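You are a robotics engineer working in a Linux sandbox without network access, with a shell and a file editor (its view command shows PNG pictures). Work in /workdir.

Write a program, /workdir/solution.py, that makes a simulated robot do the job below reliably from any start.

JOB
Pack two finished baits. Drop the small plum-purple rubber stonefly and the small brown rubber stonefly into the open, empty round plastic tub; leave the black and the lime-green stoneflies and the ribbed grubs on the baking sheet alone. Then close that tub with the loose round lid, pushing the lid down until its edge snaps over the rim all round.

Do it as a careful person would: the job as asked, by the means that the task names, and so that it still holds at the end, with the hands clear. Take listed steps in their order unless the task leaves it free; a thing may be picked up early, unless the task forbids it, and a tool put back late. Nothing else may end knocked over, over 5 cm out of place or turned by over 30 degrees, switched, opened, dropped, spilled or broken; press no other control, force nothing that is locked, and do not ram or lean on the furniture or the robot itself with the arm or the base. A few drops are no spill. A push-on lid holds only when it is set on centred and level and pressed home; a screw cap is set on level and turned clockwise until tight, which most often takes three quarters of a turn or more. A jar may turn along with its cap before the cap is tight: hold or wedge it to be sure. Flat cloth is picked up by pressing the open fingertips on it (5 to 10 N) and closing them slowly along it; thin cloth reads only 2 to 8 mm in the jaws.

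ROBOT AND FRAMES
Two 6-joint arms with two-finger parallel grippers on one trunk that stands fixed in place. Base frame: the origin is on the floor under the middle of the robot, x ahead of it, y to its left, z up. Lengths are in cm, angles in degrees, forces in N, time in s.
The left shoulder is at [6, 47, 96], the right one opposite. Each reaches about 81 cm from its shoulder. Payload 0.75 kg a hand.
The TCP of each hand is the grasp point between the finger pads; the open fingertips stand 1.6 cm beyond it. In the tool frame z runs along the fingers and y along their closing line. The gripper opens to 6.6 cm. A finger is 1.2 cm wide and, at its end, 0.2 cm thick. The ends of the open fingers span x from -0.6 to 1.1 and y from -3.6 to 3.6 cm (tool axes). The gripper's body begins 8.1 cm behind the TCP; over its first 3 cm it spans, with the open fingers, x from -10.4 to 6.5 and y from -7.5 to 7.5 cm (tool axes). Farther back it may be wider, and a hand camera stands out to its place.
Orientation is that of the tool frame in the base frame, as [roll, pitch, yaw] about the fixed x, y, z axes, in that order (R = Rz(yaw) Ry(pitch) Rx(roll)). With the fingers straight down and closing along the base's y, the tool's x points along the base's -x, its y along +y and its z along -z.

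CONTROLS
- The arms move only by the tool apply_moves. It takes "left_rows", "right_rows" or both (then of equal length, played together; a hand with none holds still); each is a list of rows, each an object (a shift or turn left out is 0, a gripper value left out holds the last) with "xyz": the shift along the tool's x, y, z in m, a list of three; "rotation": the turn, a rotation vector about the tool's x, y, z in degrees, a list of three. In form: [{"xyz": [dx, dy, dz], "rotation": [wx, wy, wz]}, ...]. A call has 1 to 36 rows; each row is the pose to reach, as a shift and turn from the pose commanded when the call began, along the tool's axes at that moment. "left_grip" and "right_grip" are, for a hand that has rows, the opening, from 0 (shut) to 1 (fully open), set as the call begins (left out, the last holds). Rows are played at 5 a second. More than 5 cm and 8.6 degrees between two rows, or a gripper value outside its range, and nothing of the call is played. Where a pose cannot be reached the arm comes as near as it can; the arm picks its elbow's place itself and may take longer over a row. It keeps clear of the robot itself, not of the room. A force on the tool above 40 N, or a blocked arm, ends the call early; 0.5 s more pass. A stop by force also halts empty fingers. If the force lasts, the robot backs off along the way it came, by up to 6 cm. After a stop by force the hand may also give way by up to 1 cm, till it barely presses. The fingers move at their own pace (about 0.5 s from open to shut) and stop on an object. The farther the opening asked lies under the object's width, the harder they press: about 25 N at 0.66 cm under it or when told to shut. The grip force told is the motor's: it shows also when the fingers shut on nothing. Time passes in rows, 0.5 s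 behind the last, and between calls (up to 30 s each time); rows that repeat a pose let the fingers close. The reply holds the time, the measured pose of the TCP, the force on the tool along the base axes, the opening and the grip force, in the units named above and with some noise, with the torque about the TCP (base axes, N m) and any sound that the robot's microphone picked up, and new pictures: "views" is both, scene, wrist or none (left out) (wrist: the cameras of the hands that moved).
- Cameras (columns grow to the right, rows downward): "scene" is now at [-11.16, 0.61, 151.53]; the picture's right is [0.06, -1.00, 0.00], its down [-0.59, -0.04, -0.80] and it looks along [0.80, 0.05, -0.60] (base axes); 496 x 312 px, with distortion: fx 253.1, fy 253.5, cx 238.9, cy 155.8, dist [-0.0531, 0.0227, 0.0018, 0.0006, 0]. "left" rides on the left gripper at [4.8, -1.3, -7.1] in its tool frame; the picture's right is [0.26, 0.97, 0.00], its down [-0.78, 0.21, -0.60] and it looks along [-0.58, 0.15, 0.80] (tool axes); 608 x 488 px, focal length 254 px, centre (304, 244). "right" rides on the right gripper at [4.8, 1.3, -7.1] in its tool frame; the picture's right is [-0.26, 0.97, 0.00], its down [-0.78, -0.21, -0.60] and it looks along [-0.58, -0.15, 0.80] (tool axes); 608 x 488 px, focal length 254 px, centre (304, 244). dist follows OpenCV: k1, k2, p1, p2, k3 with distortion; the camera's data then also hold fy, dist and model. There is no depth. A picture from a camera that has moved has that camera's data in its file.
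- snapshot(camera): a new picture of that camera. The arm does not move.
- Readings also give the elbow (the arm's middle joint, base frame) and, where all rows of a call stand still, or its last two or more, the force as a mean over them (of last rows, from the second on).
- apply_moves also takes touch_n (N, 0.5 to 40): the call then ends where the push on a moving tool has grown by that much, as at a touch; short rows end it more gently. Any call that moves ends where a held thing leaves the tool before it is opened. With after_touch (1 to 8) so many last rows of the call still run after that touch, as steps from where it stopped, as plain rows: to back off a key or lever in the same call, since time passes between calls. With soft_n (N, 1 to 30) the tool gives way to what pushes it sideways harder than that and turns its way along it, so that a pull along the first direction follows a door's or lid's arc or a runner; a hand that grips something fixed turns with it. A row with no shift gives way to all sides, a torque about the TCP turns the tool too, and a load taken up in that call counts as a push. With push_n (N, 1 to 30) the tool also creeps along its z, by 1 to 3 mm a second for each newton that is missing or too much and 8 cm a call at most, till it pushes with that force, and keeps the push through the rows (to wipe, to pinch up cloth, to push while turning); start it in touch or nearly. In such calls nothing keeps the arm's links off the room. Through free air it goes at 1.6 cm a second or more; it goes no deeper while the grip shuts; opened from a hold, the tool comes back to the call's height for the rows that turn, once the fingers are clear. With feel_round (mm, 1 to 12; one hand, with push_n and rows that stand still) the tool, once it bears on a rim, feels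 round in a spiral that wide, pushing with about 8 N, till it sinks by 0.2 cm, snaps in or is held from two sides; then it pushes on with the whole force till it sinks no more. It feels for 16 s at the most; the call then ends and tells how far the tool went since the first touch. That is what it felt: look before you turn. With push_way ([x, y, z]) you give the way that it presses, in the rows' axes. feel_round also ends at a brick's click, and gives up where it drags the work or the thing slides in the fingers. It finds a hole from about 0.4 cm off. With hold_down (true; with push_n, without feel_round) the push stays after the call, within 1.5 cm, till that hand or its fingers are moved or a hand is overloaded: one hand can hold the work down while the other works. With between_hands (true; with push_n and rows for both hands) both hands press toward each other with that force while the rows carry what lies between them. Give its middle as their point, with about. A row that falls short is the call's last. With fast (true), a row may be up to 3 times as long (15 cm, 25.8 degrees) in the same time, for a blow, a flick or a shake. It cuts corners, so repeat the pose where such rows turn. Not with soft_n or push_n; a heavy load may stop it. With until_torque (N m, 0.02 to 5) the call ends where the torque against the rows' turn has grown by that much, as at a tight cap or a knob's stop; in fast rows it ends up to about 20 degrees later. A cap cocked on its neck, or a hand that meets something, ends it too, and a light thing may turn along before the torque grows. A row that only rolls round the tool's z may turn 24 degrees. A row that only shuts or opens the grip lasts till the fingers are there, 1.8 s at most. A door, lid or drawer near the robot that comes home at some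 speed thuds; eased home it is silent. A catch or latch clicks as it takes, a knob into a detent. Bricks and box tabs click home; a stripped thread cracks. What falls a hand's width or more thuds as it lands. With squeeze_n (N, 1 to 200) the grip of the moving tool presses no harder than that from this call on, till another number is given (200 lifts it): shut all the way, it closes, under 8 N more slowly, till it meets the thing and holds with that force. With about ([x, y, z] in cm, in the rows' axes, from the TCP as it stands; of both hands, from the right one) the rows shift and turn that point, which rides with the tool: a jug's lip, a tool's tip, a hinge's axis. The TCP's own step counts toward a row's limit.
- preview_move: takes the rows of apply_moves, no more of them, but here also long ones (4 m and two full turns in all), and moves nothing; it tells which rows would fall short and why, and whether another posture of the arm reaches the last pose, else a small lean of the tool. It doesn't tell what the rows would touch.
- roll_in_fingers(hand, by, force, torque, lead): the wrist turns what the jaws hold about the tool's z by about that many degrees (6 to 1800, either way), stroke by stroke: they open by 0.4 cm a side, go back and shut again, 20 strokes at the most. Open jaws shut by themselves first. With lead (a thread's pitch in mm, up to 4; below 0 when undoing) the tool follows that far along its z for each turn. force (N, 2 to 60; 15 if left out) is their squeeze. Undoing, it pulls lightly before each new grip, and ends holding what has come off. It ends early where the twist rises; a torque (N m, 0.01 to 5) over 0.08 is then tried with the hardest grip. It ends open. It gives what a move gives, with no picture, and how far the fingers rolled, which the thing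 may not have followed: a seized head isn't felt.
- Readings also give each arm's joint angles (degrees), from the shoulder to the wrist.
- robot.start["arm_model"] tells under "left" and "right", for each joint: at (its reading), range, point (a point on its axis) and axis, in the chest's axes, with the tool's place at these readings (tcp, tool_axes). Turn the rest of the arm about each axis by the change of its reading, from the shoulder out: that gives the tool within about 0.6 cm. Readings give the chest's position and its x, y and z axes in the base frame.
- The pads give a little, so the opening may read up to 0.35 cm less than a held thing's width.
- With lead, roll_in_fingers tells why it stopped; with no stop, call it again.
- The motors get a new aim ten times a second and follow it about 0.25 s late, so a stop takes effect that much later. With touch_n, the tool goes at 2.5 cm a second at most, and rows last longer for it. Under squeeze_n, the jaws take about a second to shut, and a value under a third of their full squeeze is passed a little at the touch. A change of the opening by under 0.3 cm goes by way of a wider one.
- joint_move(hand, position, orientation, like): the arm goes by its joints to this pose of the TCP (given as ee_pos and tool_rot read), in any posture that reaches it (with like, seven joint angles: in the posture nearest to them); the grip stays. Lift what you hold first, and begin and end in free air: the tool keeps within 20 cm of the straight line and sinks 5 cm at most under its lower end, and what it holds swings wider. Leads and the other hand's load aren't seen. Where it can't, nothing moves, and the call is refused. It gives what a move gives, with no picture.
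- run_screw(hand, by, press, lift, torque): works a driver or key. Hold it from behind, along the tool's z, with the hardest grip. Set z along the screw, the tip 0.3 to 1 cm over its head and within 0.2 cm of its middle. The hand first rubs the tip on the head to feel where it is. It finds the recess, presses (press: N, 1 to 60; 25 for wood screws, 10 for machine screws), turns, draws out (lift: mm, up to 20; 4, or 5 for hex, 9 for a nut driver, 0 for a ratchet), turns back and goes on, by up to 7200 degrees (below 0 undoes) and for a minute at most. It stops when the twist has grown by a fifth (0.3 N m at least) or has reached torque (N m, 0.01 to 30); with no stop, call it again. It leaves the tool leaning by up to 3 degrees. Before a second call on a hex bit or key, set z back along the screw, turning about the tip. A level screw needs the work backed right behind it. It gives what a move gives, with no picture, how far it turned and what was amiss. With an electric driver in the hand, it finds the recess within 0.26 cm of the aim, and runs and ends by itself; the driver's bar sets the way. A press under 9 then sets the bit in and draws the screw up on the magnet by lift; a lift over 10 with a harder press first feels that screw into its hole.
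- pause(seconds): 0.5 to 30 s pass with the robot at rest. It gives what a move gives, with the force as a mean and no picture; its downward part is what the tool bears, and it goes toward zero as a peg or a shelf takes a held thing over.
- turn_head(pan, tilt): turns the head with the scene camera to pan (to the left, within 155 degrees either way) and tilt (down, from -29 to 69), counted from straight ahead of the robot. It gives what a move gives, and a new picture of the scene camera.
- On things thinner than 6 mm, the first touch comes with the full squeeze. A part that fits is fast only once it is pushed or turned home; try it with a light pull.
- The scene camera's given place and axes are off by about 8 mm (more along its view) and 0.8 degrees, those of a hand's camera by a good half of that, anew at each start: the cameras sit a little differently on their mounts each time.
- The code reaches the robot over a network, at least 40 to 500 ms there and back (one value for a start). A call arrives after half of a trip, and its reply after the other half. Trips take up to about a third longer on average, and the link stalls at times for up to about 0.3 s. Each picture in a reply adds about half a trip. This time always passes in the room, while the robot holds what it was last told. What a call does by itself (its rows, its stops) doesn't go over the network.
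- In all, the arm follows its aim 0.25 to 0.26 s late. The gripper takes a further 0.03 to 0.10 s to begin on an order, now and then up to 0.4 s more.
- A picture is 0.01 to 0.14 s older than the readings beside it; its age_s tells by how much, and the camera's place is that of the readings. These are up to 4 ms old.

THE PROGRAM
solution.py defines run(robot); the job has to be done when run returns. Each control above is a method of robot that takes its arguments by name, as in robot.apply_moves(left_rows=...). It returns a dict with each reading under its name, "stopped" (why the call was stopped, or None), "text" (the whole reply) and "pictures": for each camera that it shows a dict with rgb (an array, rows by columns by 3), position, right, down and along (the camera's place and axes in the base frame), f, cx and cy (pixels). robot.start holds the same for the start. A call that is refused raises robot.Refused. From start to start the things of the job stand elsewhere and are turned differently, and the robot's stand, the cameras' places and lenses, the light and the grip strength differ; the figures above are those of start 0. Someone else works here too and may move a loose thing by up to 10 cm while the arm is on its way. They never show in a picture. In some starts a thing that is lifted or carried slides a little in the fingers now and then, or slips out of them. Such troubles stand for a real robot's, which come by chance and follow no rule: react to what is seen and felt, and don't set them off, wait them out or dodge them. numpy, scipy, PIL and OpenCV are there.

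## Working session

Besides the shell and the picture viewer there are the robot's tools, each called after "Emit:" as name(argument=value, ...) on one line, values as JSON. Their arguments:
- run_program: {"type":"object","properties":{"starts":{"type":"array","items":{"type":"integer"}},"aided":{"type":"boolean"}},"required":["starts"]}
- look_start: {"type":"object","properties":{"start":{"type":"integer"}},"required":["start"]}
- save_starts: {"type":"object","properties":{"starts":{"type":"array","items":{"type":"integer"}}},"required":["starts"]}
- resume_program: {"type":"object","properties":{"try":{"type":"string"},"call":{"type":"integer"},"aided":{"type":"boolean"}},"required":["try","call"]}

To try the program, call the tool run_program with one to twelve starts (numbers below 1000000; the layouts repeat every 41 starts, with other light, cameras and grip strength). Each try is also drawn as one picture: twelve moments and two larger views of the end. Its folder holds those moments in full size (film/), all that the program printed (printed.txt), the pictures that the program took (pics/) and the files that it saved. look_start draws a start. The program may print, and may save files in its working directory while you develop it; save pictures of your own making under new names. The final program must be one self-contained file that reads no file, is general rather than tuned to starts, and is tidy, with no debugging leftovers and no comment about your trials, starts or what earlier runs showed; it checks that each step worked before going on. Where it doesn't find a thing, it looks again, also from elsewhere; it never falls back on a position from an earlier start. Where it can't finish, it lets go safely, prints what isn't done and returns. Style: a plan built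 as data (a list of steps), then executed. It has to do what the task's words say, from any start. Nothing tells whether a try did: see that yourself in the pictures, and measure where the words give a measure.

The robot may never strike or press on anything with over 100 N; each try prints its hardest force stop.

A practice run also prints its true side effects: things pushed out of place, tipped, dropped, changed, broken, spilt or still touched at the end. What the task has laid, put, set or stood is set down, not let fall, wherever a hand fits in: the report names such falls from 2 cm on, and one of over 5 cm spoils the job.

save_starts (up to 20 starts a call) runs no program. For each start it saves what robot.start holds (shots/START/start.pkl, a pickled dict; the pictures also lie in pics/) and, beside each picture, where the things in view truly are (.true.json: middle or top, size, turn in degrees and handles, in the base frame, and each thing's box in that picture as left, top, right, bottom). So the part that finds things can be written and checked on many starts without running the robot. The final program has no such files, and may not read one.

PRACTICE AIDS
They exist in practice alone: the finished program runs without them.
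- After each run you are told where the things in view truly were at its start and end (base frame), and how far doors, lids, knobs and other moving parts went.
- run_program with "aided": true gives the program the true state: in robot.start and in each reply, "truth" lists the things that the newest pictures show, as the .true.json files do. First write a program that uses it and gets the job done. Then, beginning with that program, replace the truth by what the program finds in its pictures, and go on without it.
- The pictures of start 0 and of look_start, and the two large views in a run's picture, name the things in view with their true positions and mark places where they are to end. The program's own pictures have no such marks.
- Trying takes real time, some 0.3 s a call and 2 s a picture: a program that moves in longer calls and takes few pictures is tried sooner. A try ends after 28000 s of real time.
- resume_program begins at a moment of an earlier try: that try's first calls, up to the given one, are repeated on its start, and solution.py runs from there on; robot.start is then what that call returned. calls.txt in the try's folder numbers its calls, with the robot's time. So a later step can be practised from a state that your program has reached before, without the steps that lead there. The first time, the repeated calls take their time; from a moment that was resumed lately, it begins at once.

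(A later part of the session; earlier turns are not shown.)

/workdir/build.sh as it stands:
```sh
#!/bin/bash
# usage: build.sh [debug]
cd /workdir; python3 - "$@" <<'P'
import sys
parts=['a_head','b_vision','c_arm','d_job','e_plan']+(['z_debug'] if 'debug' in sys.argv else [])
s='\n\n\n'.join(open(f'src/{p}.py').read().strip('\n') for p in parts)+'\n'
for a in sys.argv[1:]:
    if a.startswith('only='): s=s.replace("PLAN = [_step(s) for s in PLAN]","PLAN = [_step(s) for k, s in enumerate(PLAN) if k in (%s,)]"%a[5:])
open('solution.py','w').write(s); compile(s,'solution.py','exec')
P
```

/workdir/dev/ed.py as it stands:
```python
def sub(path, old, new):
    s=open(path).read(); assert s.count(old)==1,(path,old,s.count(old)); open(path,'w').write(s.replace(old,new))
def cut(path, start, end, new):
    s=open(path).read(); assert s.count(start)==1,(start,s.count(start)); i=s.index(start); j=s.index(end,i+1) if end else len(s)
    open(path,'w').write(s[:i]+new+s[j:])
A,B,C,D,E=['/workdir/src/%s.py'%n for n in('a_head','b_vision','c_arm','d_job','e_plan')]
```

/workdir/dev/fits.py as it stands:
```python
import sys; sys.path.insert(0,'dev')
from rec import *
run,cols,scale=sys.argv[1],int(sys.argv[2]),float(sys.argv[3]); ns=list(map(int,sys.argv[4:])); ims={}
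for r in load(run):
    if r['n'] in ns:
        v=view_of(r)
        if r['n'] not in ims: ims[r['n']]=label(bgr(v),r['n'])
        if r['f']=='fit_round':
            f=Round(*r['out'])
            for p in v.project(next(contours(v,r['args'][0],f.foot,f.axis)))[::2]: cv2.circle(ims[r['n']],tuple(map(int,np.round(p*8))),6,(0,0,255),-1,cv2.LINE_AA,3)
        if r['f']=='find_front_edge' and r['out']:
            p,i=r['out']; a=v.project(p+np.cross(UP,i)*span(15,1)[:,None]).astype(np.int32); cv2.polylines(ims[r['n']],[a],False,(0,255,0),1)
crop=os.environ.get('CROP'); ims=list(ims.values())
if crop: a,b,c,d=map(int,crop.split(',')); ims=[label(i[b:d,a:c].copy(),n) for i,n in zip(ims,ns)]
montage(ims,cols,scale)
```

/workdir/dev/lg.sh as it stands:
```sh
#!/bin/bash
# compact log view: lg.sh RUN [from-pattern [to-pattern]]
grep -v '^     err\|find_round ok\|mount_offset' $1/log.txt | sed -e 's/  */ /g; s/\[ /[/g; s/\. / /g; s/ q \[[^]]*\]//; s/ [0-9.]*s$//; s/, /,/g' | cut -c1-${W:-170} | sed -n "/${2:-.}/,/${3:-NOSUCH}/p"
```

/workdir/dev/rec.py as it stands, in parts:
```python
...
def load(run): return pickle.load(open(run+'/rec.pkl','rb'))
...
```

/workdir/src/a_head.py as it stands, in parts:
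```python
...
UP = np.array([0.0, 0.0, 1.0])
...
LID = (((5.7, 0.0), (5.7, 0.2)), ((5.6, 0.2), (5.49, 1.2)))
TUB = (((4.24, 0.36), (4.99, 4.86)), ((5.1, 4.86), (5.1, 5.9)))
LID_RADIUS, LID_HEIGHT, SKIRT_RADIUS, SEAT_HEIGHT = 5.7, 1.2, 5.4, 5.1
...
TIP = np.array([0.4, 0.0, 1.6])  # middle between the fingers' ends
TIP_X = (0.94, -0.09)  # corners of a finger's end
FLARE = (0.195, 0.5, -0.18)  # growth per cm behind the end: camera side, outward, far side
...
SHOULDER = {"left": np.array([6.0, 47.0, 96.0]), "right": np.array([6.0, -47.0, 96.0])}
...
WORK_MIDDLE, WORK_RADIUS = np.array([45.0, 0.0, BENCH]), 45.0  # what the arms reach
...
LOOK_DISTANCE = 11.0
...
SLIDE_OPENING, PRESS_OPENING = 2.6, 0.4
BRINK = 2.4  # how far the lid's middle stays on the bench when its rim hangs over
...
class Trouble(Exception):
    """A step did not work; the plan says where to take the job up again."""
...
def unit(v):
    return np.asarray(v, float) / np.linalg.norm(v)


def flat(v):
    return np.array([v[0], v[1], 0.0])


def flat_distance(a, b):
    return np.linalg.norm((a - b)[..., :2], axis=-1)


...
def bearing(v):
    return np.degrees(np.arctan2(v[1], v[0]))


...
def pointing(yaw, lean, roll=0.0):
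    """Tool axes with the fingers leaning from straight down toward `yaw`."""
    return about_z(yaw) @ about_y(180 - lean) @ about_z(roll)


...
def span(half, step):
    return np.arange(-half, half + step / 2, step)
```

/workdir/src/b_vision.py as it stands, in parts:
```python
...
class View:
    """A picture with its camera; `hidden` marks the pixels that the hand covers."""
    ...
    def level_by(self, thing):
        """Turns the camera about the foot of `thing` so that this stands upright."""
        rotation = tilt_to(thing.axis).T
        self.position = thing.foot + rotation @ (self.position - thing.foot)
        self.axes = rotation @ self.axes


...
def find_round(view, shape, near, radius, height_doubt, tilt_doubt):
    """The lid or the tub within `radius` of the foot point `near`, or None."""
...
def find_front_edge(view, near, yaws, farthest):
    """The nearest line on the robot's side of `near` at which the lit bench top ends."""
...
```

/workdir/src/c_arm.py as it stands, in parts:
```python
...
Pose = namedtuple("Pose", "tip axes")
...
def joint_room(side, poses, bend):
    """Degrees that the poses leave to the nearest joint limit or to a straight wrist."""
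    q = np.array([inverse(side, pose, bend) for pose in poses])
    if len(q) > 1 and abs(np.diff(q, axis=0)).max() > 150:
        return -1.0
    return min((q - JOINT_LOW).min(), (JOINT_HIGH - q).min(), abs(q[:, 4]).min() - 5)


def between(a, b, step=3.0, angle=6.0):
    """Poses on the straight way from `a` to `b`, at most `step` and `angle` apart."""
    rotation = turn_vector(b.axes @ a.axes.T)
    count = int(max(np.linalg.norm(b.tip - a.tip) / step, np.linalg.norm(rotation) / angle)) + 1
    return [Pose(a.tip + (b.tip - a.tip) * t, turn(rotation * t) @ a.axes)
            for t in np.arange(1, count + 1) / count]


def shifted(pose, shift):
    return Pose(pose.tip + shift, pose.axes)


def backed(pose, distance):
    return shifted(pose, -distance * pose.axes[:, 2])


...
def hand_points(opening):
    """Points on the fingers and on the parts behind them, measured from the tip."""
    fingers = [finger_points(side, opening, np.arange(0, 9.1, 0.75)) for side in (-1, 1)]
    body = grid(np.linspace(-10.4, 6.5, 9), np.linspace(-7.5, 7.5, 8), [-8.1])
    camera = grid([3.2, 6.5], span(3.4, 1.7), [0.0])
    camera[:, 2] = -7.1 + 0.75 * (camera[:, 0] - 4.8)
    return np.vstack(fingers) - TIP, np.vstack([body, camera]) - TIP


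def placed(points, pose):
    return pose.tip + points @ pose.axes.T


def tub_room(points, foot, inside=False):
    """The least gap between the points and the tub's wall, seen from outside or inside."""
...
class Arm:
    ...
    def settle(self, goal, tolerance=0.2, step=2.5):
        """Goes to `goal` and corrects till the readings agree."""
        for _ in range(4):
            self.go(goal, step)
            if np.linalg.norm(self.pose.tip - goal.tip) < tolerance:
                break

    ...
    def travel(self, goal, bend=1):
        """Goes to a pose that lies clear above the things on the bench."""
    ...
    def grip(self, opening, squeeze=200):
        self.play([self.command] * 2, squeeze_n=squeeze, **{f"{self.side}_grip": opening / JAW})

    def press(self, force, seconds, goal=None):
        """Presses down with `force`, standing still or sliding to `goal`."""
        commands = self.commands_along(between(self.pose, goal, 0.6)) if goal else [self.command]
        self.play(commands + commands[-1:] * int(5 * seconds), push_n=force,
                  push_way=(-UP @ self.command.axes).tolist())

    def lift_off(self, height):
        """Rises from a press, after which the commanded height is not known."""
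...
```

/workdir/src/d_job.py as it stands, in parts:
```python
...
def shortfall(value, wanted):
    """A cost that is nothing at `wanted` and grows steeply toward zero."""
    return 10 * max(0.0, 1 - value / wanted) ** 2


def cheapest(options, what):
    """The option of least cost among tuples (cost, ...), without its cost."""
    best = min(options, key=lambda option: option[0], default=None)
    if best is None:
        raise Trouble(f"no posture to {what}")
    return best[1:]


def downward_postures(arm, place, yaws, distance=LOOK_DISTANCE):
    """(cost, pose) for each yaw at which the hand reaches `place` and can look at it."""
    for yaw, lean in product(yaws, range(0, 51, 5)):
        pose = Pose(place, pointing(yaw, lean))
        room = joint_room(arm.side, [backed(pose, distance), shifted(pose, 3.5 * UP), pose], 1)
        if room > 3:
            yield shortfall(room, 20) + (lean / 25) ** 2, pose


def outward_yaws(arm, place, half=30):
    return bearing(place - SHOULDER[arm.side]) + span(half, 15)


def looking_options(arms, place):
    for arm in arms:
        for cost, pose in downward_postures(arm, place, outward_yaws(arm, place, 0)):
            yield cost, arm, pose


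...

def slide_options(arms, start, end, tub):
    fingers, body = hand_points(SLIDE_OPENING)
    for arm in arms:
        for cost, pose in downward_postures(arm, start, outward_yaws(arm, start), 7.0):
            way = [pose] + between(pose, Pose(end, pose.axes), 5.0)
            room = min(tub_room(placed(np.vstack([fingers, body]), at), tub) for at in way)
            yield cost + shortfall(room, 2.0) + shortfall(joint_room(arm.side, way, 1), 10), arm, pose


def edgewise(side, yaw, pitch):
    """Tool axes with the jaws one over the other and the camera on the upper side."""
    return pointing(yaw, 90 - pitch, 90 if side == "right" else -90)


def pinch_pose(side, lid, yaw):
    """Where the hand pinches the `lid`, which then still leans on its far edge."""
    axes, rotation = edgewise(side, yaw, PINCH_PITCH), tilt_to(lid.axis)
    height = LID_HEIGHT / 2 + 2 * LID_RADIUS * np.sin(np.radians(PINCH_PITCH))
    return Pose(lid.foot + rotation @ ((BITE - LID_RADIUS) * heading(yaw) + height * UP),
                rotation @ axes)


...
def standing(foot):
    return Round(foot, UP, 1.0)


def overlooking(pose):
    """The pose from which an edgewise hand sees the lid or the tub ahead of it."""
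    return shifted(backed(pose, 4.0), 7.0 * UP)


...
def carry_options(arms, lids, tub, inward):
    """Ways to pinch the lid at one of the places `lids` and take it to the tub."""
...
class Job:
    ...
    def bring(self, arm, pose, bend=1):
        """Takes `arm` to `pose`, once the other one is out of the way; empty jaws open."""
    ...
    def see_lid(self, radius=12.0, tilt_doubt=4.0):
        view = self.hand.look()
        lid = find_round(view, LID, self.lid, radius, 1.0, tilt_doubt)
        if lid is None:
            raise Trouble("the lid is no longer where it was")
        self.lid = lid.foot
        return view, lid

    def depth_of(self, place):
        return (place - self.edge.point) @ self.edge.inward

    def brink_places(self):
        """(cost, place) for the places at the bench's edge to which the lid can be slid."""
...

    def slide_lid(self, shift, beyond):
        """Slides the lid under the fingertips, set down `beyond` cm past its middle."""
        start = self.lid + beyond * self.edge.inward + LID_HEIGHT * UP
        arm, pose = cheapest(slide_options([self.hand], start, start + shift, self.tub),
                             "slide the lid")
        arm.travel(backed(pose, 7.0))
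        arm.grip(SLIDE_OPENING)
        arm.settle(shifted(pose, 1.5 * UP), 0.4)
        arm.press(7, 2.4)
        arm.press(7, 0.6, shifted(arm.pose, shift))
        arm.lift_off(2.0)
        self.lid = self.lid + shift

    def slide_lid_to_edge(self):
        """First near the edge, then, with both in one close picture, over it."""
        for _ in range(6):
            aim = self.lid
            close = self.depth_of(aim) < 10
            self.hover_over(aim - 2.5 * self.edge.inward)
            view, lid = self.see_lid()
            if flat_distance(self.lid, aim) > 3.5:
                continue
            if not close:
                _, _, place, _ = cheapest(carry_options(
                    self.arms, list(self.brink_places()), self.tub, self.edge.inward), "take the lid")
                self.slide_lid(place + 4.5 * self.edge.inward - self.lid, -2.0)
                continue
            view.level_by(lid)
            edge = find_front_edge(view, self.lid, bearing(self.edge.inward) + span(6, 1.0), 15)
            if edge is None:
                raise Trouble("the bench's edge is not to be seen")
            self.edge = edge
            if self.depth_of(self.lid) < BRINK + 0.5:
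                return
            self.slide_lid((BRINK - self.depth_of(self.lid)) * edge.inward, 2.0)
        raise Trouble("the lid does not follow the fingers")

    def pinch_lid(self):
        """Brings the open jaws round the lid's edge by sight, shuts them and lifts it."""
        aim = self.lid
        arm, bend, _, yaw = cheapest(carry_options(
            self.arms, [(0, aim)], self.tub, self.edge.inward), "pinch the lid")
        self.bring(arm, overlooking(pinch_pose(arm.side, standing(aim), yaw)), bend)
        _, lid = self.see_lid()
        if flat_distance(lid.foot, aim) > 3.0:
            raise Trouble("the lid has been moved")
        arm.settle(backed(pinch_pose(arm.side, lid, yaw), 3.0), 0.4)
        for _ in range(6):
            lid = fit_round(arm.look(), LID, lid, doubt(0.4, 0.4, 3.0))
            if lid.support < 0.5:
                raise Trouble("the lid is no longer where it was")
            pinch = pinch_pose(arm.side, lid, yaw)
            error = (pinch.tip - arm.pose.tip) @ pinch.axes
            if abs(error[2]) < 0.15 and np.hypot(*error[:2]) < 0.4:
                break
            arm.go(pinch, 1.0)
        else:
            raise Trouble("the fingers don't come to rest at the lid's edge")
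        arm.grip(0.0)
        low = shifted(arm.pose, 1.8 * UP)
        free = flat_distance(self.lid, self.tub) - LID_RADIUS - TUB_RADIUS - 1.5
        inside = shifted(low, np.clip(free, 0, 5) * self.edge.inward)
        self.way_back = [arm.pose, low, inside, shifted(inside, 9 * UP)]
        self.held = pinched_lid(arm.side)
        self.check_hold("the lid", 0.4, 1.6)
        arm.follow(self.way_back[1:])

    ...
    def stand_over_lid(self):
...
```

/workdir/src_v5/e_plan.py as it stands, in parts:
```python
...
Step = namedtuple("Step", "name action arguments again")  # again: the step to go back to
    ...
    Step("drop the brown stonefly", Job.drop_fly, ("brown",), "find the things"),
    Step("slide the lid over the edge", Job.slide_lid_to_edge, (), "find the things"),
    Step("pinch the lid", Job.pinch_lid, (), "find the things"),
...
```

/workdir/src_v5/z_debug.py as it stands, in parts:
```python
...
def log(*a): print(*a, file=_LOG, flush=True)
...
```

```bash
cd /workdir; for r in 034_start7 034_start8 034_start3 030_start8; do echo $r; dev/lg.sh runs/$r '== slide' '== pinch' | grep -v ' jm \|grip' | sed -e 's/pl\[[^]]*\] y[-0-9]*//; s/br\[[^]]*\] y[-0-9]*//; s/tub\[[^]]*\] t[0-9]*//; s/ op .*\[/ [/' | grep 'push_n\|snapshot\|edge\|fit_r' | head -18 | cut -c1-110; done
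```

```text
034_start7
== slide the lid over the edge
#7 snapshot right    lid[52.0,-25.0,94.6] t0
 fit_round [52.07 -24.51 93.92] axis [-1.8 -0.7] sup 0.90
#11 t26 r r13 {'push_n': 7} tip [50 -24.5 95.16] [12.1,5.9,13.1]
#12 t32 r r22 {'push_n': 7} tip [41.19 -20.74 95.16] [16.3,6.2,12.8]
#18 snapshot right    lid[43.2,-21.4,94.6] t0
 fit_round [43.3 -20.77 93.77] axis [-1.4 -1 ] sup 0.97
 find_front_edge [36.01 -21.02 93.77] 2.0
#22 t50 r r13 {'push_n': 7} tip [45.36 -20.84 95.13] [6.9,6.5,19.0]
#23 t53 r r12 {'push_n': 7} tip [41.24 -21.07 95.15] [15.2,8.1,13.4]
#29 snapshot right    lid[39.0,-21.7,94.6] t0
 fit_round [39.01 -21.01 93.78] axis [-1.1 -0.6] sup 0.97
 find_front_edge [34.62 -21.16 93.78] 2.0
#33 t72 r r13 {'push_n': 7} tip [41.01 -20.86 95.13] [7.1,2.7,19.4]
#34 t74 r r7 {'push_n': 7} tip [39.96 -20.99 95.16] [15.4,8.4,12.4]
#40 snapshot right    lid[37.8,-21.9,94.6] t0
 fit_round [37.79 -21.19 93.77] axis [-1 -0.6] sup 0.96
 find_front_edge [35.99 -21.26 93.77] 2.0
034_start8
== slide the lid over the edge
#7 snapshot right    lid[52.0,-15.0,94.6] t0
 fit_round [51.02 -15.25 93.5 ] axis [3.2 -0.6] sup 0.86
#11 t26 r r13 {'push_n': 7} tip [49.03 -15.2 95.1 ] [11.5,10.2,18.9]
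#12 t31 r r19 {'push_n': 7} tip [42.4 -11.53 95.02] [18.1,11.6,14.6]
#18 snapshot right    lid[45.3,-11.4,94.6] t0
 fit_round [44.46 -11.83 93.27] axis [3.3 -0.2] sup 0.91
 find_front_edge [35.19 -12.48 93.27] 4.0
#22 t48 r r13 {'push_n': 7} tip [46.54 -11.67 95.09] [9.9,8.5,16.2]
#23 t52 r r15 {'push_n': 7} tip [40.7 -12.23 95.02] [15.6,11.3,13.3]
#29 snapshot right    lid[39.2,-12.0,94.6] t0
 fit_round [38.25 -12.48 93.39] axis [3.6 0.4] sup 0.98
 find_front_edge [35.06 -12.65 93.39] 3.0
== slide the lid over the edge
#42 snapshot right    lid[39.2,-12.0,94.6] t0
 fit_round [38.14 -12.52 93.59] axis [3.4 0.3] sup 0.95
 find_front_edge [34.15 -12.87 93.59] 5.0
#46 t100 r r13 {'push_n': 7} tip [40.18 -12.44 95.15] [11.8,10.0,14.2]
034_start3
== slide the lid over the edge
#7 snapshot right    lid[42.0,-5.0,94.6] t0
 fit_round [41.62 -6.18 93.58] axis [3.4 0.4] sup 0.90
#11 t29 r r13 {'push_n': 7} tip [39.65 -6.12 95.35] [8.8,12.0,19.7]
#12 t34 r r19 {'push_n': 7} tip [31.65 -6.17 95.35] [12.9,14.3,13.7]
#18 snapshot right    lid[33.7,-5.0,94.6] t0
 fit_round [33.53 -6.32 93.79] axis [2.6 0.8] sup 0.92
 find_front_edge [25.83 -6.06 93.79] -2.0
#22 t53 r r13 {'push_n': 7} tip [35.6 -6.33 95.4 ] [11.8,14.5,12.8]
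#23 t57 r r13 {'push_n': 7} tip [31.69 -6.29 95.4 ] [9.5,7.6,9.7]
#29 snapshot right    lid[29.2,-5.0,94.6] t0
 fit_round [29.05 -6.43 93.83] axis [2.9 1.3] sup 0.96
 find_front_edge [24.75 -6.28 93.83] -2.0
#33 t76 r r13 {'push_n': 7} tip [31.19 -6.53 95.44] [6.7,11.5,19.0]
#34 t78 r r7 {'push_n': 7} tip [30.47 -6.65 95.43] [13.4,14.2,13.9]
#40 snapshot right    lid[28.2,-5.1,94.6] t0
 fit_round [28.03 -6.58 93.82] axis [2.7 1.5] sup 0.96
 find_front_edge [24.13 -6.37 93.82] -3.0
030_start8
== slide the lid over the edge
#59 snapshot right    lid[52.0,-15.0,94.6] t0
 fit_round [51 -15.25 93.48] axis [3.1 -0.7] sup 0.87
#63 t133 r r13 {'push_n': 7} tip [49.11 -15.2 95.12] [14.9,12.6,18.0]
#64 t137 r r19 {'push_n': 7} tip [42.54 -11.49 95.02] [15.9,11.2,13.2]
#70 snapshot right    lid[45.4,-11.3,94.6] t0
 fit_round [44.5 -11.79 93.33] axis [3.5 0 ] sup 0.91
 find_front_edge [35.13 -12.44 93.33] 4.0
#74 t155 r r13 {'push_n': 7} tip [46.59 -11.74 95.11] [12.6,11.9,18.0]
#75 t159 r r15 {'push_n': 7} tip [40.77 -12.51 95.01] [16.6,11.5,13.5]
#81 snapshot right    lid[39.3,-12.0,94.6] t0
 fit_round [38.27 -12.58 93.44] axis [3.7 0.4] sup 0.96
 find_front_edge [33.28 -12.75 93.44] 2.0
#85 t176 r r13 {'push_n': 7} tip [40.36 -12.66 95.17] [6.3,7.1,16.6]
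#86 t179 r r8 {'push_n': 7} tip [38.74 -12.98 95.1 ] [16.4,12.5,13.4]
#92 snapshot right    lid[37.4,-12.3,94.6] t0
 fit_round [36.34 -12.91 93.43] axis [3.7 0.3] sup 0.97
 find_front_edge [35.04 -12.98 93.43] 3.0
```

```bash
cd /workdir; python3 dev/fits.py runs/034_start7 3 0.85 18 29 40; mv dev/a.png dev/m0.png; python3 dev/fits.py runs/034_start3 3 0.85 18 29 40; python3 -c "
import cv2,numpy as np
cv2.imwrite('dev/a.png',np.vstack([cv2.imread('dev/m0.png'),cv2.imread('dev/a.png')]))"
```

```text
(no output)
```

View /workdir/dev/a.png

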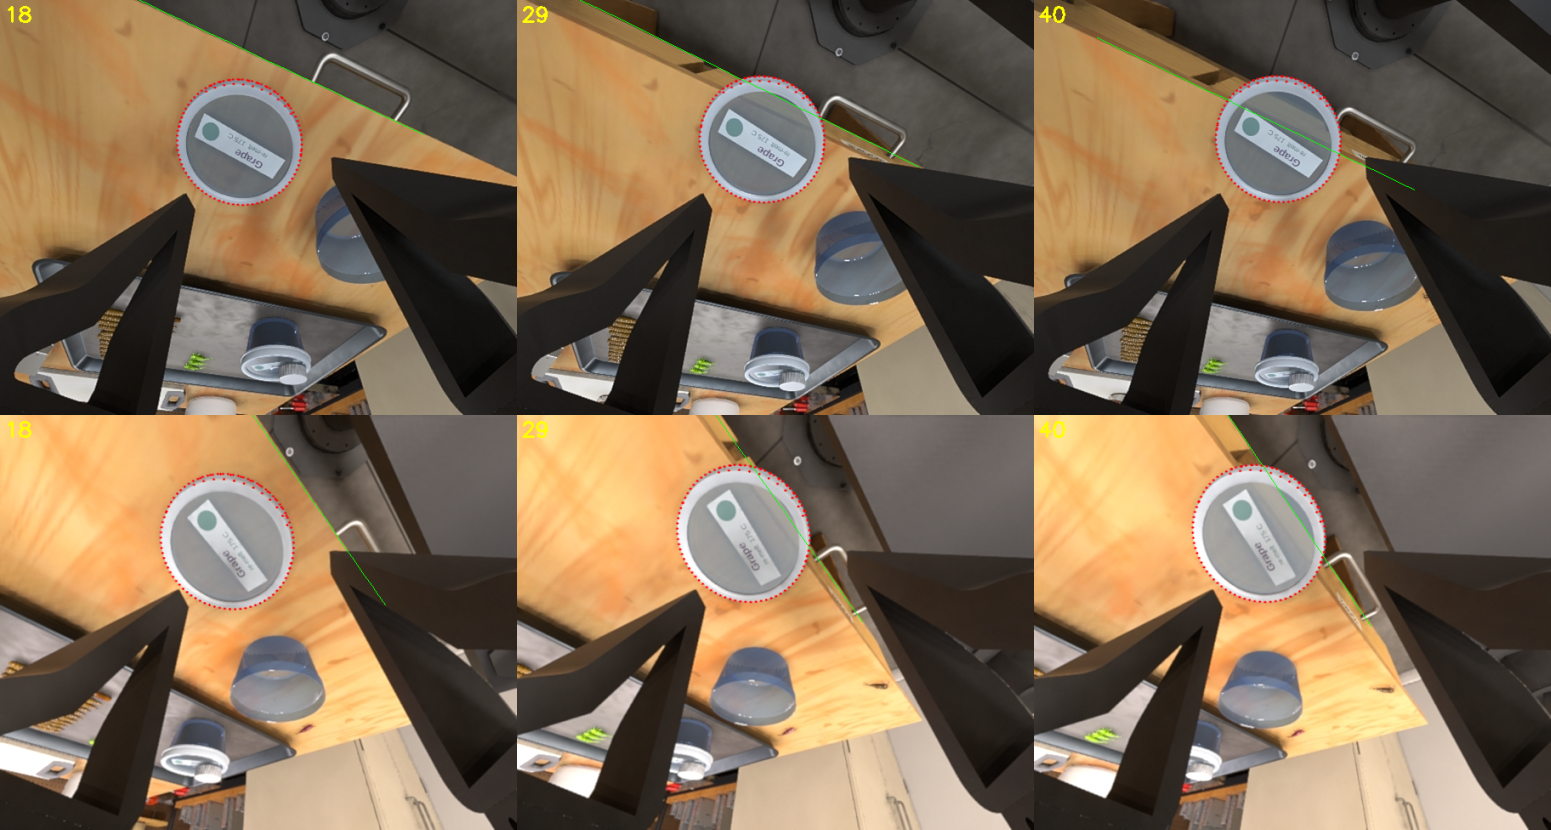

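```bash
cd /workdir; cat dev/t_plan.py; cat dev/table.py | head -30
```

```text
import pickle,sys,time,json
exec(''.join(open('src/'+f+'.py').read()+'\n' for f in('a_head','b_vision','c_arm','d_job')))
np.set_printoptions(precision=1,suppress=True,linewidth=200)
class R: pass
for s in map(int,sys.argv[1:]):
    r=R(); r.start=pickle.load(open(f'shots/{s}/start.pkl','rb')); J=Job(r)
    v=View(r.start['pictures']['scene'])
    tub,lid=(find_round(v,sh,WORK_MIDDLE,WORK_RADIUS,0.02,0.3) for sh in (TUB,LID))
    J.tub,J.lid=tub.foot,lid.foot; J.edge=find_front_edge(v,lid.foot,span(70,1.0),40)
    t=time.time(); o=min(carry_options(J.arms,list(J.brink_places()),J.tub,J.edge.inward),key=lambda o:o[0]); hy=min(hook_options(o[1].side,o[2],J.tub,o[4]))[1]
    st=J.lid-2*J.edge.inward+1.2*UP; arm=cheapest(looking_options(J.arms,J.lid-2.5*J.edge.inward),'')[0]
    so=min(slide_options([arm],st,st+o[3]+4.5*J.edge.inward-J.lid,J.tub),key=lambda o:o[0]); S=o[1].side
    print(s,J.tub[:2],J.lid[:2],'d%.1f'%J.depth_of(J.lid),'cost %.1f'%o[0],S[0],o[2],o[3][:2],o[4],hy,inverse(S,pinch_pose(S,standing(o[3]),o[4]),o[2]).round(),inverse(S,hook_pose(S,standing(J.tub),hy,pinched_lid(S),0.9),o[2]).round(),'| %s %.1f lean %.0f'%(arm.side[0],so[0],np.degrees(np.arccos(-so[2].axes[2,2]))),'%.1fs'%(time.time()-t))
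import json,pickle,glob
for s in range(30):
    d=pickle.load(open(f'shots/{s}/start.pkl','rb'))
    th={}
    for c in ['scene','left','right']:
        for t in json.load(open(f'shots/{s}/pics/000_{c}.true.json'))['things']:
            t=dict(t); t.pop('box',None)
            th[json.dumps(t)]=t
    p=d['pictures']['scene']
    print(s,d['left_ee_pos'],d['right_ee_pos'],d['head pan, tilt'],p['position'],p['f'],p['rgb'].shape)
    for n,t in th.items(): 
        if s in(1,2): print('   ',t)
        else: print('    ',t['name'],t.get('centre',t.get('top')),t.get('yaw'),end=';')
    print()
```

```bash
cd /workdir; cat > dev/t_slide.py <<'P'
import pickle,sys,time,json
exec(''.join(open('src/'+f+'.py').read()+'\n' for f in('a_head','b_vision','c_arm','d_job')))
np.set_printoptions(precision=1,suppress=True,linewidth=200)
class R: pass
for s in range(30):
    r=R(); r.start=pickle.load(open(f'shots/{s}/start.pkl','rb')); J=Job(r)
    v=View(r.start['pictures']['scene'])
    tub,lid=(find_round(v,sh,WORK_MIDDLE,WORK_RADIUS,0.02,0.3) for sh in (TUB,LID))
    J.tub,J.lid=tub.foot,lid.foot; J.edge=find_front_edge(v,lid.foot,span(70,1.0),40)
    side=min(SHOULDER,key=lambda k:flat_distance(SHOULDER[k],J.lid)); out=[]
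    for b in (2,3,3.5):
        st=J.lid-b*unit(flat(J.lid-SHOULDER[side]))+1.2*UP
        out.append(min([lean for lean in range(0,60,2) if joint_room(side,[Pose(st+z*UP,pointing(bearing(st-SHOULDER[side]),lean)) for z in (0,2.5)],1)>3],default=99))
    print(s,J.lid[:2],'%.0f'%flat_distance(SHOULDER[side],J.lid),'in %.0f'%bearing(J.edge.inward),out,end=' | ' if s%3<2 else '\n')
P
python3 dev/t_slide.py
```

```text
0 [69.5 -9. ] 74 in 46 [44, 40, 40] | 1 [41.9 -4.8] 55 in 0 [0, 0, 0] | 2 [45.1 -9.1] 54 in 1 [0, 0, 0]
3 [41.1 -4.5] 55 in 0 [0, 0, 0] | 4 [41.3 -4.9] 55 in 0 [0, 0, 0] | 5 [43.4 -9.3] 53 in 0 [0, 0, 0]
6 [41.  -4.6] 55 in 0 [0, 0, 0] | 7 [ 52.  -25.6] 51 in 0 [0, 0, 0] | 8 [ 53.1 -16.6] 56 in -1 [0, 0, 0]
9 [48.1 -9.1] 57 in 0 [0, 0, 0] | 10 [ 48.  -30.3] 45 in 1 [0, 0, 0] | 11 [41.9 -4.8] 55 in 0 [0, 0, 0]
12 [43.9 -5.1] 57 in 0 [0, 0, 0] | 13 [ 39.9 -24.4] 41 in 0 [0, 0, 0] | 14 [39.  -5.7] 53 in -1 [0, 0, 0]
15 [ 47.9 -10.7] 55 in 0 [0, 0, 0] | 16 [50.1 -0.4] 64 in 1 [18, 16, 14] | 17 [41.8 -8. ] 53 in 0 [0, 0, 0]
18 [ 48.9 -19.9] 51 in 1 [0, 0, 0] | 19 [45.3 -6. ] 57 in -1 [0, 0, 0] | 20 [43.3 -4.1] 57 in 0 [0, 0, 0]
21 [ 43.2 -25.2] 43 in 1 [0, 0, 0] | 22 [44.  -0.2] 60 in -1 [8, 6, 4] | 23 [ 43.5 -24.4] 44 in 1 [0, 0, 0]
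24 [ 44.9 -24.6] 45 in 1 [0, 0, 0] | 25 [40.8 -4.1] 55 in 0 [0, 0, 0] | 26 [ 47.8 -20.3] 50 in 0 [0, 0, 0]
27 [48.1 -9.7] 56 in 0 [0, 0, 0] | 28 [ 43.2 -23.3] 44 in 0 [0, 0, 0] | 29 [47.  -9.2] 56 in 0 [0, 0, 0]
```

```bash
cd /workdir; python3 - <<'P'
exec(open('dev/ed.py').read())
sub(A,'''TIP_X = (0.94''','''CAMERA = np.array([4.8, 0.0, -7.1])
TIP_X = (0.94''')
sub(C,'camera[:, 2] = -7.1 + 0.75 * (camera[:, 0] - 4.8)','camera[:, 2] = CAMERA[2] + 0.75 * (camera[:, 0] - CAMERA[0])')
sub(D,'''def downward_postures(arm, place, yaws, distance=LOOK_DISTANCE):
    """(cost, pose) for each yaw at which the hand reaches `place` and can look at it."""
    for yaw, lean in product(yaws, range(0, 51, 5)):''','''def downward_postures(arm, place, yaws, distance=LOOK_DISTANCE, most_lean=50):
    """(cost, pose) for each yaw at which the hand reaches `place` and can look at it."""
    for yaw, lean in product(yaws, range(0, most_lean + 1, 5)):''')
cut(D,'def slide_options','def edgewise','''def slide_options(arm, start, shift, tub):
    """Postures to slide the lid: upright enough for the pads to grip, if need be nearer by."""
    points, outward = np.vstack(hand_points(SLIDE_OPENING)), unit(flat(start - SHOULDER[arm.side]))
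    for short in (0.0, 0.5, 1.0, 1.5):
        place = start - short * outward
        for cost, pose in downward_postures(arm, place, outward_yaws(arm, place), 7.0, 40):
            way = [pose] + between(pose, shifted(pose, shift), 5.0)
            room = min(tub_room(placed(points, at), tub) for at in way)
            yield (cost + 4 * short + shortfall(room, 2.0)
                   + shortfall(joint_room(arm.side, way, 1), 10), pose)


''')
cut(D,'    def slide_lid(self','        arm.settle(backed(pinch_pose','''    def slide_lid(self, shift, beyond):
        """Slides the lid under the fingertips, set down `beyond` cm past its middle."""
        arm, start = self.hand, self.lid + beyond * self.edge.inward + LID_HEIGHT * UP
        pose, = cheapest(slide_options(arm, start, shift, self.tub), "slide the lid")
        arm.travel(backed(pose, 7.0))
        arm.grip(SLIDE_OPENING)
        arm.settle(shifted(pose, 1.5 * UP), 0.4)
        arm.press(7, 2.4)
        arm.press(7, 0.6, shifted(arm.pose, shift))
        arm.lift_off(2.0)
        self.lid = self.lid + shift

    def hover_over_edge(self):
        """Looks at the lid from just inside the bench's edge, where its front does not show."""
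        arm, pose = cheapest(looking_options(self.arms, self.lid), "look at the lid")
        pose, wanted = backed(pose, LOOK_DISTANCE), max(0.5, self.depth_of(self.lid) - 5.0)
        self.bring(arm, shifted(
            pose, (wanted - self.depth_of(placed(CAMERA - TIP, pose))) * self.edge.inward))

    def see_edge(self, view, lid, farthest):
        view.level_by(lid)
        return find_front_edge(view, lid.foot, bearing(self.edge.inward) + span(8, 1.0), farthest)

    def slide_lid_near_edge(self):
        for _ in range(4):
            if self.depth_of(self.lid) < 10:
                return
            self.stand_over_lid()
            _, _, place, _ = cheapest(carry_options(
                self.arms, list(self.brink_places()), self.tub, self.edge.inward), "take the lid")
            self.slide_lid(place + 4.5 * self.edge.inward - self.lid, -2.0)
            self.stand_over_lid()
        raise Trouble("the lid does not follow the fingers")

    def slide_lid_over_edge(self):
        """With lid and edge in one close picture, slides the lid till it hangs over."""
        for _ in range(5):
            self.hover_over_edge()
            edge = self.see_edge(*self.see_lid(), 15)
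            if edge is None or self.depth_of(self.lid) > 12:
                raise Trouble("the bench's edge is not to be seen by the lid")
            self.edge = edge
            if self.depth_of(self.lid) < BRINK + 0.6:
                return
            self.slide_lid((BRINK - self.depth_of(self.lid)) * edge.inward, 2.0)
        raise Trouble("the lid does not follow the fingers")

    def pinch_lid(self):
        """Brings the open jaws round the lid's edge by sight, shuts them and lifts it."""
        aim = self.lid
        arm, bend, _, yaw = cheapest(carry_options(
            self.arms, [(0, aim)], self.tub, self.edge.inward), "pinch the lid")
        self.bring(arm, overlooking(pinch_pose(arm.side, standing(aim), yaw)), bend)
        view, lid = self.see_lid()
        if flat_distance(lid.foot, aim) > 2.0 and not self.see_edge(view, lid, BRINK + 1.8):
            raise Trouble("the lid no longer hangs over the edge")
''')
sub(E,'''    Step("slide the lid over the edge", Job.slide_lid_to_edge, (), "find the things"),''','''    Step("slide the lid near the edge", Job.slide_lid_near_edge, (), "find the things"),
    Step("slide the lid over the edge", Job.slide_lid_over_edge, (), "find the things"),''')
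sub(D,'''            self.slide_lid(place + 4.5 * self.edge.inward - self.lid, -2.0)
            self.stand_over_lid()
''','''            self.slide_lid(place + 4.5 * self.edge.inward - self.lid, -2.0)
''')
cut(D,'    def slide_lid_near_edge','    def slide_lid_over_edge','''    def slide_lid_near_edge(self):
        """Slides the lid toward a part of the edge from which a hand can take it to the tub."""
        if self.depth_of(self.lid) > 10:
            self.stand_over_lid()
            _, _, place, _ = cheapest(carry_options(
                self.arms, list(self.brink_places()), self.tub, self.edge.inward), "take the lid")
            self.slide_lid(place + 5.0 * self.edge.inward - self.lid, -2.0)

''')
P
cat > dev/lidsum.py <<'P'
import sys,re
for run in sys.argv[1:]:
    L=open(run+'/log.txt').read().split('\n'); step=''; out=[]; op=''
    for l in L:
        if l.startswith('=='): step=l[3:]; 
        if l.startswith('!!'): out.append('<'+l[11:70]+'>')
        m=re.search(r' op ([0-9.]+)',l)
        if m: op=m.group(1)
        if 'snap' in l and 'heard' in l: out.append('SNAP')
        elif 'heard' in l: out.append(l[l.index('heard'):][:20])
        if 'snapshot' in l and ('hook' in step or 'down' in step):
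            t=re.search(r'tub(\[.*?\]) t(\d+)',l); d=re.search(r'lid(\[.*?\]) t(\d+)',l)
            if t and d:
                T,Dd=eval(t.group(1)),eval(d.group(1))
                if 'T0' not in dir() or not out or first!=run: T0=T; first=run; out.append('op'+op)
                out.append('%s%.1f%s/%s'%('L' if 'down' in step else '',((T[0]-T0[0])**2+(T[1]-T0[1])**2)**.5,'(tip%s)'%t.group(2) if int(t.group(2))>1 else '',d.group(2)))
                lastrel='rel %.1f,%.1f,%.1f'%tuple(a-b for a,b in zip(Dd,T))
            else: out.append('?'); lastrel='?'
    print(run[5:],*out,lastrel if 'lastrel' in dir() else '')
P
python3 dev/lidsum.py runs/034*; ./build.sh debug only=0,6,7,8,9,10,11
```

```text
034_start3 op0.96 0.0/25 0.0/23 0.0/23 0.0/22 0.4/22 L1.3/17 L1.4/12 L1.4/8 L2.7(tip22)/11 L1.9/0 SNAP rel 0.2,-0.2,2.7
034_start7 op0.73 0.0/45 0.0/25 0.1/26 0.6/24 1.5/25 L2.2/15 L2.3/11 L2.3/8 L3.7(tip23)/12 L3.1/0 SNAP rel 0.0,0.0,2.7
034_start8 <the lid has been moved> <the lid has been moved> <the lid has been moved> op0.89 0.0/35 0.0/20 0.0/21 0.0/21 0.3/21 L1.3/13 L1.3/9 L1.2/8 L2.7(tip25)/14 L1.8/0 SNAP rel -0.2,-0.2,2.6
```

Emit:
run_program(starts=[0,7,8,3,2,9], aided=true)

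```text
start 0: the program ran to its end; ended at 156 s after 74 calls; force stops 0; side effects: none; picture: runs/035_start0/film.png
truly, at the start (base frame, cm): plum stonefly middle [54.7, 14.6, 94.3], turned 140.0 degrees; bait tub middle [46.1, 1.4, 97.0], turned 109.0 degrees; brown stonefly middle [36.6, 15.2, 94.3], turned 14.0 degrees
truly, at the end (base frame, cm): plum stonefly middle [54.7, 14.6, 94.3], turned 140.0 degrees; bait tub middle [46.1, 1.4, 97.0], turned 109.0 degrees; brown stonefly middle [36.6, 15.2, 94.3], turned 14.0 degrees
truly, parts that move: hook drawer slides from 0 (shut) to 300 (open) mm: 0 at the start, 0 to 0 on the way, 0 at the end; tool drawer slides from 0 (shut) to 300 (open) mm: 0 at the start, 0 to 0 on the way, 0 at the end
slide the lid over the edge: the right arm can't reach there
slide the lid over the edge: the right arm can't reach there
slide the lid over the edge: the right arm can't reach there
slide the lid over the edge: the right arm can't reach there
slide the lid over the edge: the right arm can't reach there
not done: slide the lid over the edge, pinch the lid, hook the lid on the tub, let the lid down, press the lid home

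start 7: the program ran to its end; ended at 165 s after 89 calls; force stops 0; side effects: tub/cap on the floor; tub was pushed out of place; picture: runs/035_start7/film.png
truly, at the start (base frame, cm): plum stonefly middle [44.5, 4.1, 94.3], turned -81.0 degrees; bait tub middle [45.3, -7.5, 97.0], turned -44.0 degrees; brown stonefly middle [49.1, 8.0, 94.3], turned 47.0 degrees; tub lid middle [52.0, -25.0, 94.6], turned -90.0 degrees; hook drawer middle [53.6, -9.6, 83.5], slid to 0.0 (shut 0.0, open 30.0)
truly, at the end (base frame, cm): plum stonefly middle [44.5, 4.1, 94.3], turned -81.0 degrees; bait tub middle [34.0, -24.8, 3.0], turned -62.0 degrees; brown stonefly middle [49.1, 8.0, 94.3], turned 47.0 degrees; tool drawer middle [53.6, -52.4, 83.5], slid to 0.0 (shut 0.0, open 30.0)
truly, parts that move: hook drawer slides from 0 (shut) to 300 (open) mm: 0 at the start, 0 to 0 on the way, -0 at the end; tool drawer slides from 0 (shut) to 300 (open) mm: 0 at the start, 0 to 0 on the way, 0 at the end
press the lid home: the lid is no longer where it was
press the lid home: the lid is no longer where it was
press the lid home: the lid is no longer where it was
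press the lid home: the lid is no longer where it was
press the lid home: the lid is no longer where it was
not done: press the lid home

start 8: the program ran to its end; ended at 412 s after 227 calls; force stops 0; side effects: none; picture: runs/035_start8/film.png
truly, at the start (base frame, cm): plum stonefly middle [52.8, 20.7, 94.3], turned 42.0 degrees; bait tub middle [50.9, 1.5, 97.0], turned -153.0 degrees; brown stonefly middle [39.9, 12.0, 94.3], turned -160.0 degrees; tool drawer middle [53.6, -42.4, 83.5], slid to 0.0 (shut 0.0, open 30.0); tub lid middle [52.0, -15.0, 94.6], turned -90.0 degrees
truly, at the end (base frame, cm): bait tub middle [49.9, 2.1, 97.0], turned -151.0 degrees; tool drawer middle [53.6, -42.4, 83.5], slid to 0.0 (shut 0.0, open 30.0)
truly, parts that move: tool drawer slides from 0 (shut) to 300 (open) mm: 0 at the start, 0 to 0 on the way, 0 at the end; hook drawer slides from 0 (shut) to 300 (open) mm: 0 at the start, 0 to 0 on the way, 0 at the end
slide the lid over the edge: the bench's edge is not to be seen by the lid
press the lid home: the lid did not snap
press the lid home: the lid did not snap
press the lid home: the lid did not snap
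done

start 3: the program ran to its end; ended at 182 s after 91 calls; force stops 0; side effects: tub tipped; tub was pushed out of place; tub is still touched; picture: runs/035_start3/film.png
truly, at the start (base frame, cm): plum stonefly middle [48.1, 26.9, 94.3], turned -166.0 degrees; bait tub middle [39.8, 8.6, 97.0], turned 74.0 degrees; brown stonefly middle [28.1, 22.2, 94.3], turned 136.0 degrees; jug cap middle [61.9, 17.0, 101.2], turned -90.0 degrees; tool drawer middle [43.6, -32.4, 83.5], slid to 0.0 (shut 0.0, open 30.0); tub lid middle [42.0, -5.0, 94.6], turned -90.0 degrees; tub lid middle [62.9, 14.7, 99.9], turned -90.0 degrees; hook drawer middle [43.6, 10.4, 83.5], slid to 0.0 (shut 0.0, open 30.0); plastisol puck middle [62.9, 14.7, 96.7], turned -90.0 degrees; bait tub middle [62.9, 14.7, 97.4], turned -90.0 degrees; chartreuse bottle cap middle [56.0, -82.0, 108.0], turned -90.0 degrees
truly, at the end (base frame, cm): plum stonefly middle [48.1, 26.9, 94.3], turned -166.0 degrees; bait tub middle [22.0, 20.0, 84.4], turned 54.0 degrees; brown stonefly middle [28.1, 22.2, 94.3], turned 136.0 degrees; tool drawer middle [43.6, -32.4, 83.5], slid to 0.0 (shut 0.0, open 30.0); tub lid middle [35.0, 10.1, 94.6], turned -129.0 degrees; chartreuse bottle cap middle [56.0, -82.0, 108.0], turned -90.0 degrees
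truly, parts that move: tool drawer slides from 0 (shut) to 300 (open) mm: 0 at the start, 0 to 0 on the way, 0 at the end; hook drawer slides from 0 (shut) to 300 (open) mm: 0 at the start, 0 to 0 on the way, -0 at the end
press the lid home: the lid is no longer where it was
press the lid home: the lid is no longer where it was
press the lid home: the lid is no longer where it was
press the lid home: the lid is no longer where it was
press the lid home: the lid is no longer where it was
not done: press the lid home

start 2: the program ran to its end; ended at 171 s after 101 calls; force stops 0; side effects: tub tipped; tub/cap on the floor; tub was pushed out of place; picture: runs/035_start2/film.png
truly, at the start (base frame, cm): plum stonefly middle [52.5, 27.0, 94.3], turned 27.0 degrees; bait tub middle [43.7, 7.9, 97.0], turned 99.0 degrees; brown stonefly middle [42.5, 29.9, 94.3], turned -133.0 degrees; tool drawer middle [48.6, -37.4, 83.5], slid to 0.0 (shut 0.0, open 30.0); jug cap middle [66.9, 12.0, 101.2], turned -90.0 degrees; tub lid middle [47.0, -10.0, 94.6], turned -90.0 degrees; hook drawer middle [48.6, 5.4, 83.5], slid to 0.0 (shut 0.0, open 30.0); tub lid middle [67.9, 9.7, 99.9], turned -90.0 degrees
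truly, at the end (base frame, cm): plum stonefly middle [52.5, 27.0, 94.3], turned 27.0 degrees; tool drawer middle [48.6, -37.4, 83.5], slid to 0.0 (shut 0.0, open 30.0)
truly, parts that move: tool drawer slides from 0 (shut) to 300 (open) mm: 0 at the start, 0 to 0 on the way, 0 at the end; hook drawer slides from 0 (shut) to 300 (open) mm: 0 at the start, 0 to 0 on the way, 0 at the end
press the lid home: the lid is no longer where it was
press the lid home: the lid is no longer where it was
press the lid home: the lid is no longer where it was
press the lid home: the lid is no longer where it was
press the lid home: the lid is no longer where it was
not done: press the lid home

start 9: the program ran to its end; ended at 172 s after 76 calls; force stops 0; side effects: none; picture: runs/035_start9/film.png
truly, at the start (base frame, cm): plum stonefly middle [52.5, 13.5, 94.3], turned -157.0 degrees; bait tub middle [41.6, 12.4, 97.0], turned 7.0 degrees; brown stonefly middle [32.0, 19.1, 94.3], turned 58.0 degrees; tool drawer middle [48.6, -37.4, 83.5], slid to 0.0 (shut 0.0, open 30.0); tub lid middle [47.0, -10.0, 94.6], turned -90.0 degrees; jug cap middle [66.9, 12.0, 101.2], turned -90.0 degrees; hook drawer middle [48.6, 5.4, 83.5], slid to 0.0 (shut 0.0, open 30.0); tub lid middle [67.9, 9.7, 99.9], turned -90.0 degrees; plastisol puck middle [67.9, 9.7, 96.7], turned -90.0 degrees
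truly, at the end (base frame, cm): plum stonefly middle [52.5, 13.5, 94.3], turned -157.0 degrees; bait tub middle [40.9, 12.7, 97.0], turned 10.0 degrees; brown stonefly middle [32.0, 19.1, 94.3], turned 58.0 degrees; tub lid middle [40.9, 12.7, 99.6], turned -90.0 degrees; tool drawer middle [48.6, -37.4, 83.5], slid to 0.0 (shut 0.0, open 30.0)
truly, parts that move: tool drawer slides from 0 (shut) to 300 (open) mm: 0 at the start, 0 to 0 on the way, 0 at the end; hook drawer slides from 0 (shut) to 300 (open) mm: 0 at the start, 0 to 0 on the way, 0 at the end
done
```

```bash
cd /workdir; python3 dev/lidsum.py runs/035*; dev/lg.sh runs/035_start3 '== let the lid' '== press' | sed -e 's/pl\[[^]]*\] y[-0-9]*//; s/br\[[^]]*\] y[-0-9]*//' | cut -c1-120;  dev/lg.sh runs/035_start9 '== let the lid' '== press' | sed -e 's/pl\[[^]]*\] y[-0-9]*//; s/br\[[^]]*\] y[-0-9]*//' | cut -c1-120
```

```text
035_start0 <the right arm can't reach there> <the right arm can't reach there> <the right arm can't reach there> <the right arm can't reach there> <the right arm can't reach there> 
035_start2 op0.76 0.0/30 0.0/23 0.0/22 0.0/21 0.3/22 L0.4/17 L0.5/14 L1.6/13 L3.6/14 heard: thud L39.0(tip47)/120 heard: thud <the lid is no longer where it was> <the lid is no longer where it was> <the lid is no longer where it was> <the lid is no longer where it was> <the lid is no longer where it was> rel 19.5,-17.5,94.6
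035_start3 op0.66 0.0/35 0.0/27 0.0/22 0.0/22 0.4/22 L0.6/20 L1.2/16 L2.2/15 L4.1/14 L21.2(tip56)/175 <the lid is no longer where it was> <the lid is no longer where it was> <the lid is no longer where it was> <the lid is no longer where it was> <the lid is no longer where it was> rel 13.0,-9.9,10.7
035_start7 op0.72 0.0/35 0.0/22 0.0/21 0.0/21 0.4/21 L0.4/17 L0.8/14 L1.7/13 L3.9/13 heard: thud ? heard: thud <the lid is no longer where it was> <the lid is no longer where it was> <the lid is no longer where it was> <the lid is no longer where it was> <the lid is no longer where it was> ?
035_start8 <the bench's edge is not to be seen by the lid> op0.7 0.0/34 0.0/20 0.0/22 0.0/21 0.4/22 L0.5/14 L0.5/11 L0.5/6 L0.5/6 L0.5/6 <the lid did not snap> <the lid did not snap> <the lid did not snap> SNAP rel 0.4,-0.2,3.0
035_start9 op0.67 0.0/41 0.0/25 0.0/24 0.0/24 0.0/25 0.5/25 L0.6/16 L0.6/12 L0.5/0 L0.5/0 L0.5/0 SNAP rel 0.0,0.0,2.7
== let the lid down
#52 t119 l r2 {'left_grip': 0.4545454545454546} tip [35.73 8.93 104.82] op 2.96
#53 t121 l r8 tip [34.97 9.2 103.61] op 2.96
#54 snapshot left  tub[39.2,8.7,97.0] t0  lid[39.3,8.3,101.3] t20
#55 t124 l r6 tip [34.14 9.53 103.06] op 2.96
#56 snapshot left  tub[38.6,8.9,97.0] t0  lid[38.6,8.8,101.0] t16
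#57 t127 l r6 tip [33.18 9.92 102.84] op 2.96
#58 snapshot left  tub[37.7,9.2,97.0] t0  lid[37.6,9.2,100.9] t15
#59 t130 l r8 tip [31.34 10.8 102.75] op 2.96
#60 snapshot left  tub[35.9,10.0,97.0] t0  lid[35.8,10.0,100.8] t14
#61 t133 l r7 tip [28.14 12.12 111.73] op 2.96
#62 snapshot left  tub[22.0,20.1,84.4] t56  lid[35.0,10.2,95.1] t175
 fit_round [39.1 7.58 101.32] axis [-1.3 -2.2] sup 0.15
 fit_round [37.48 8.05 94.58] axis [-3.1 -0.1] sup 0.18
== press the lid home
== let the lid down
#53 t127 l r2 {'left_grip': 0.4545454545454546} tip [38.18 12.13 104.23] op 2.96
#54 t129 l r8 tip [37.44 12.32 102.8 ] op 2.96
#55 snapshot left  tub[41.0,12.5,97.0] t0  lid[41.2,12.5,100.9] t16
#56 t132 l r6 tip [36.54 12.55 102.41] op 2.96
#57 snapshot left  tub[41.0,12.5,97.0] t0  lid[41.2,12.5,100.5] t12
#58 t135 l r6 tip [35.53 13.02 102.2 ] op 2.96
#59 snapshot left  tub[41.1,12.5,97.0] t0  lid[41.1,12.5,99.7] t0
#60 t138 l r8 tip [33.65 13.54 102.2 ] op 2.96
#61 snapshot left  tub[41.1,12.5,97.0] t0  lid[41.1,12.5,99.7] t0
#62 t141 l r7 tip [30.49 14.8 111.14] op 2.96
#63 snapshot left  tub[41.1,12.5,97.0] t0  lid[41.1,12.5,99.7] t0
 fit_round [41.43 11.37 99.55] axis [-0.3 3.7] sup 0.87
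 fit_round [41.12 11.07 94.53] axis [1.8 3.6] sup 0.20
== press the lid home
```

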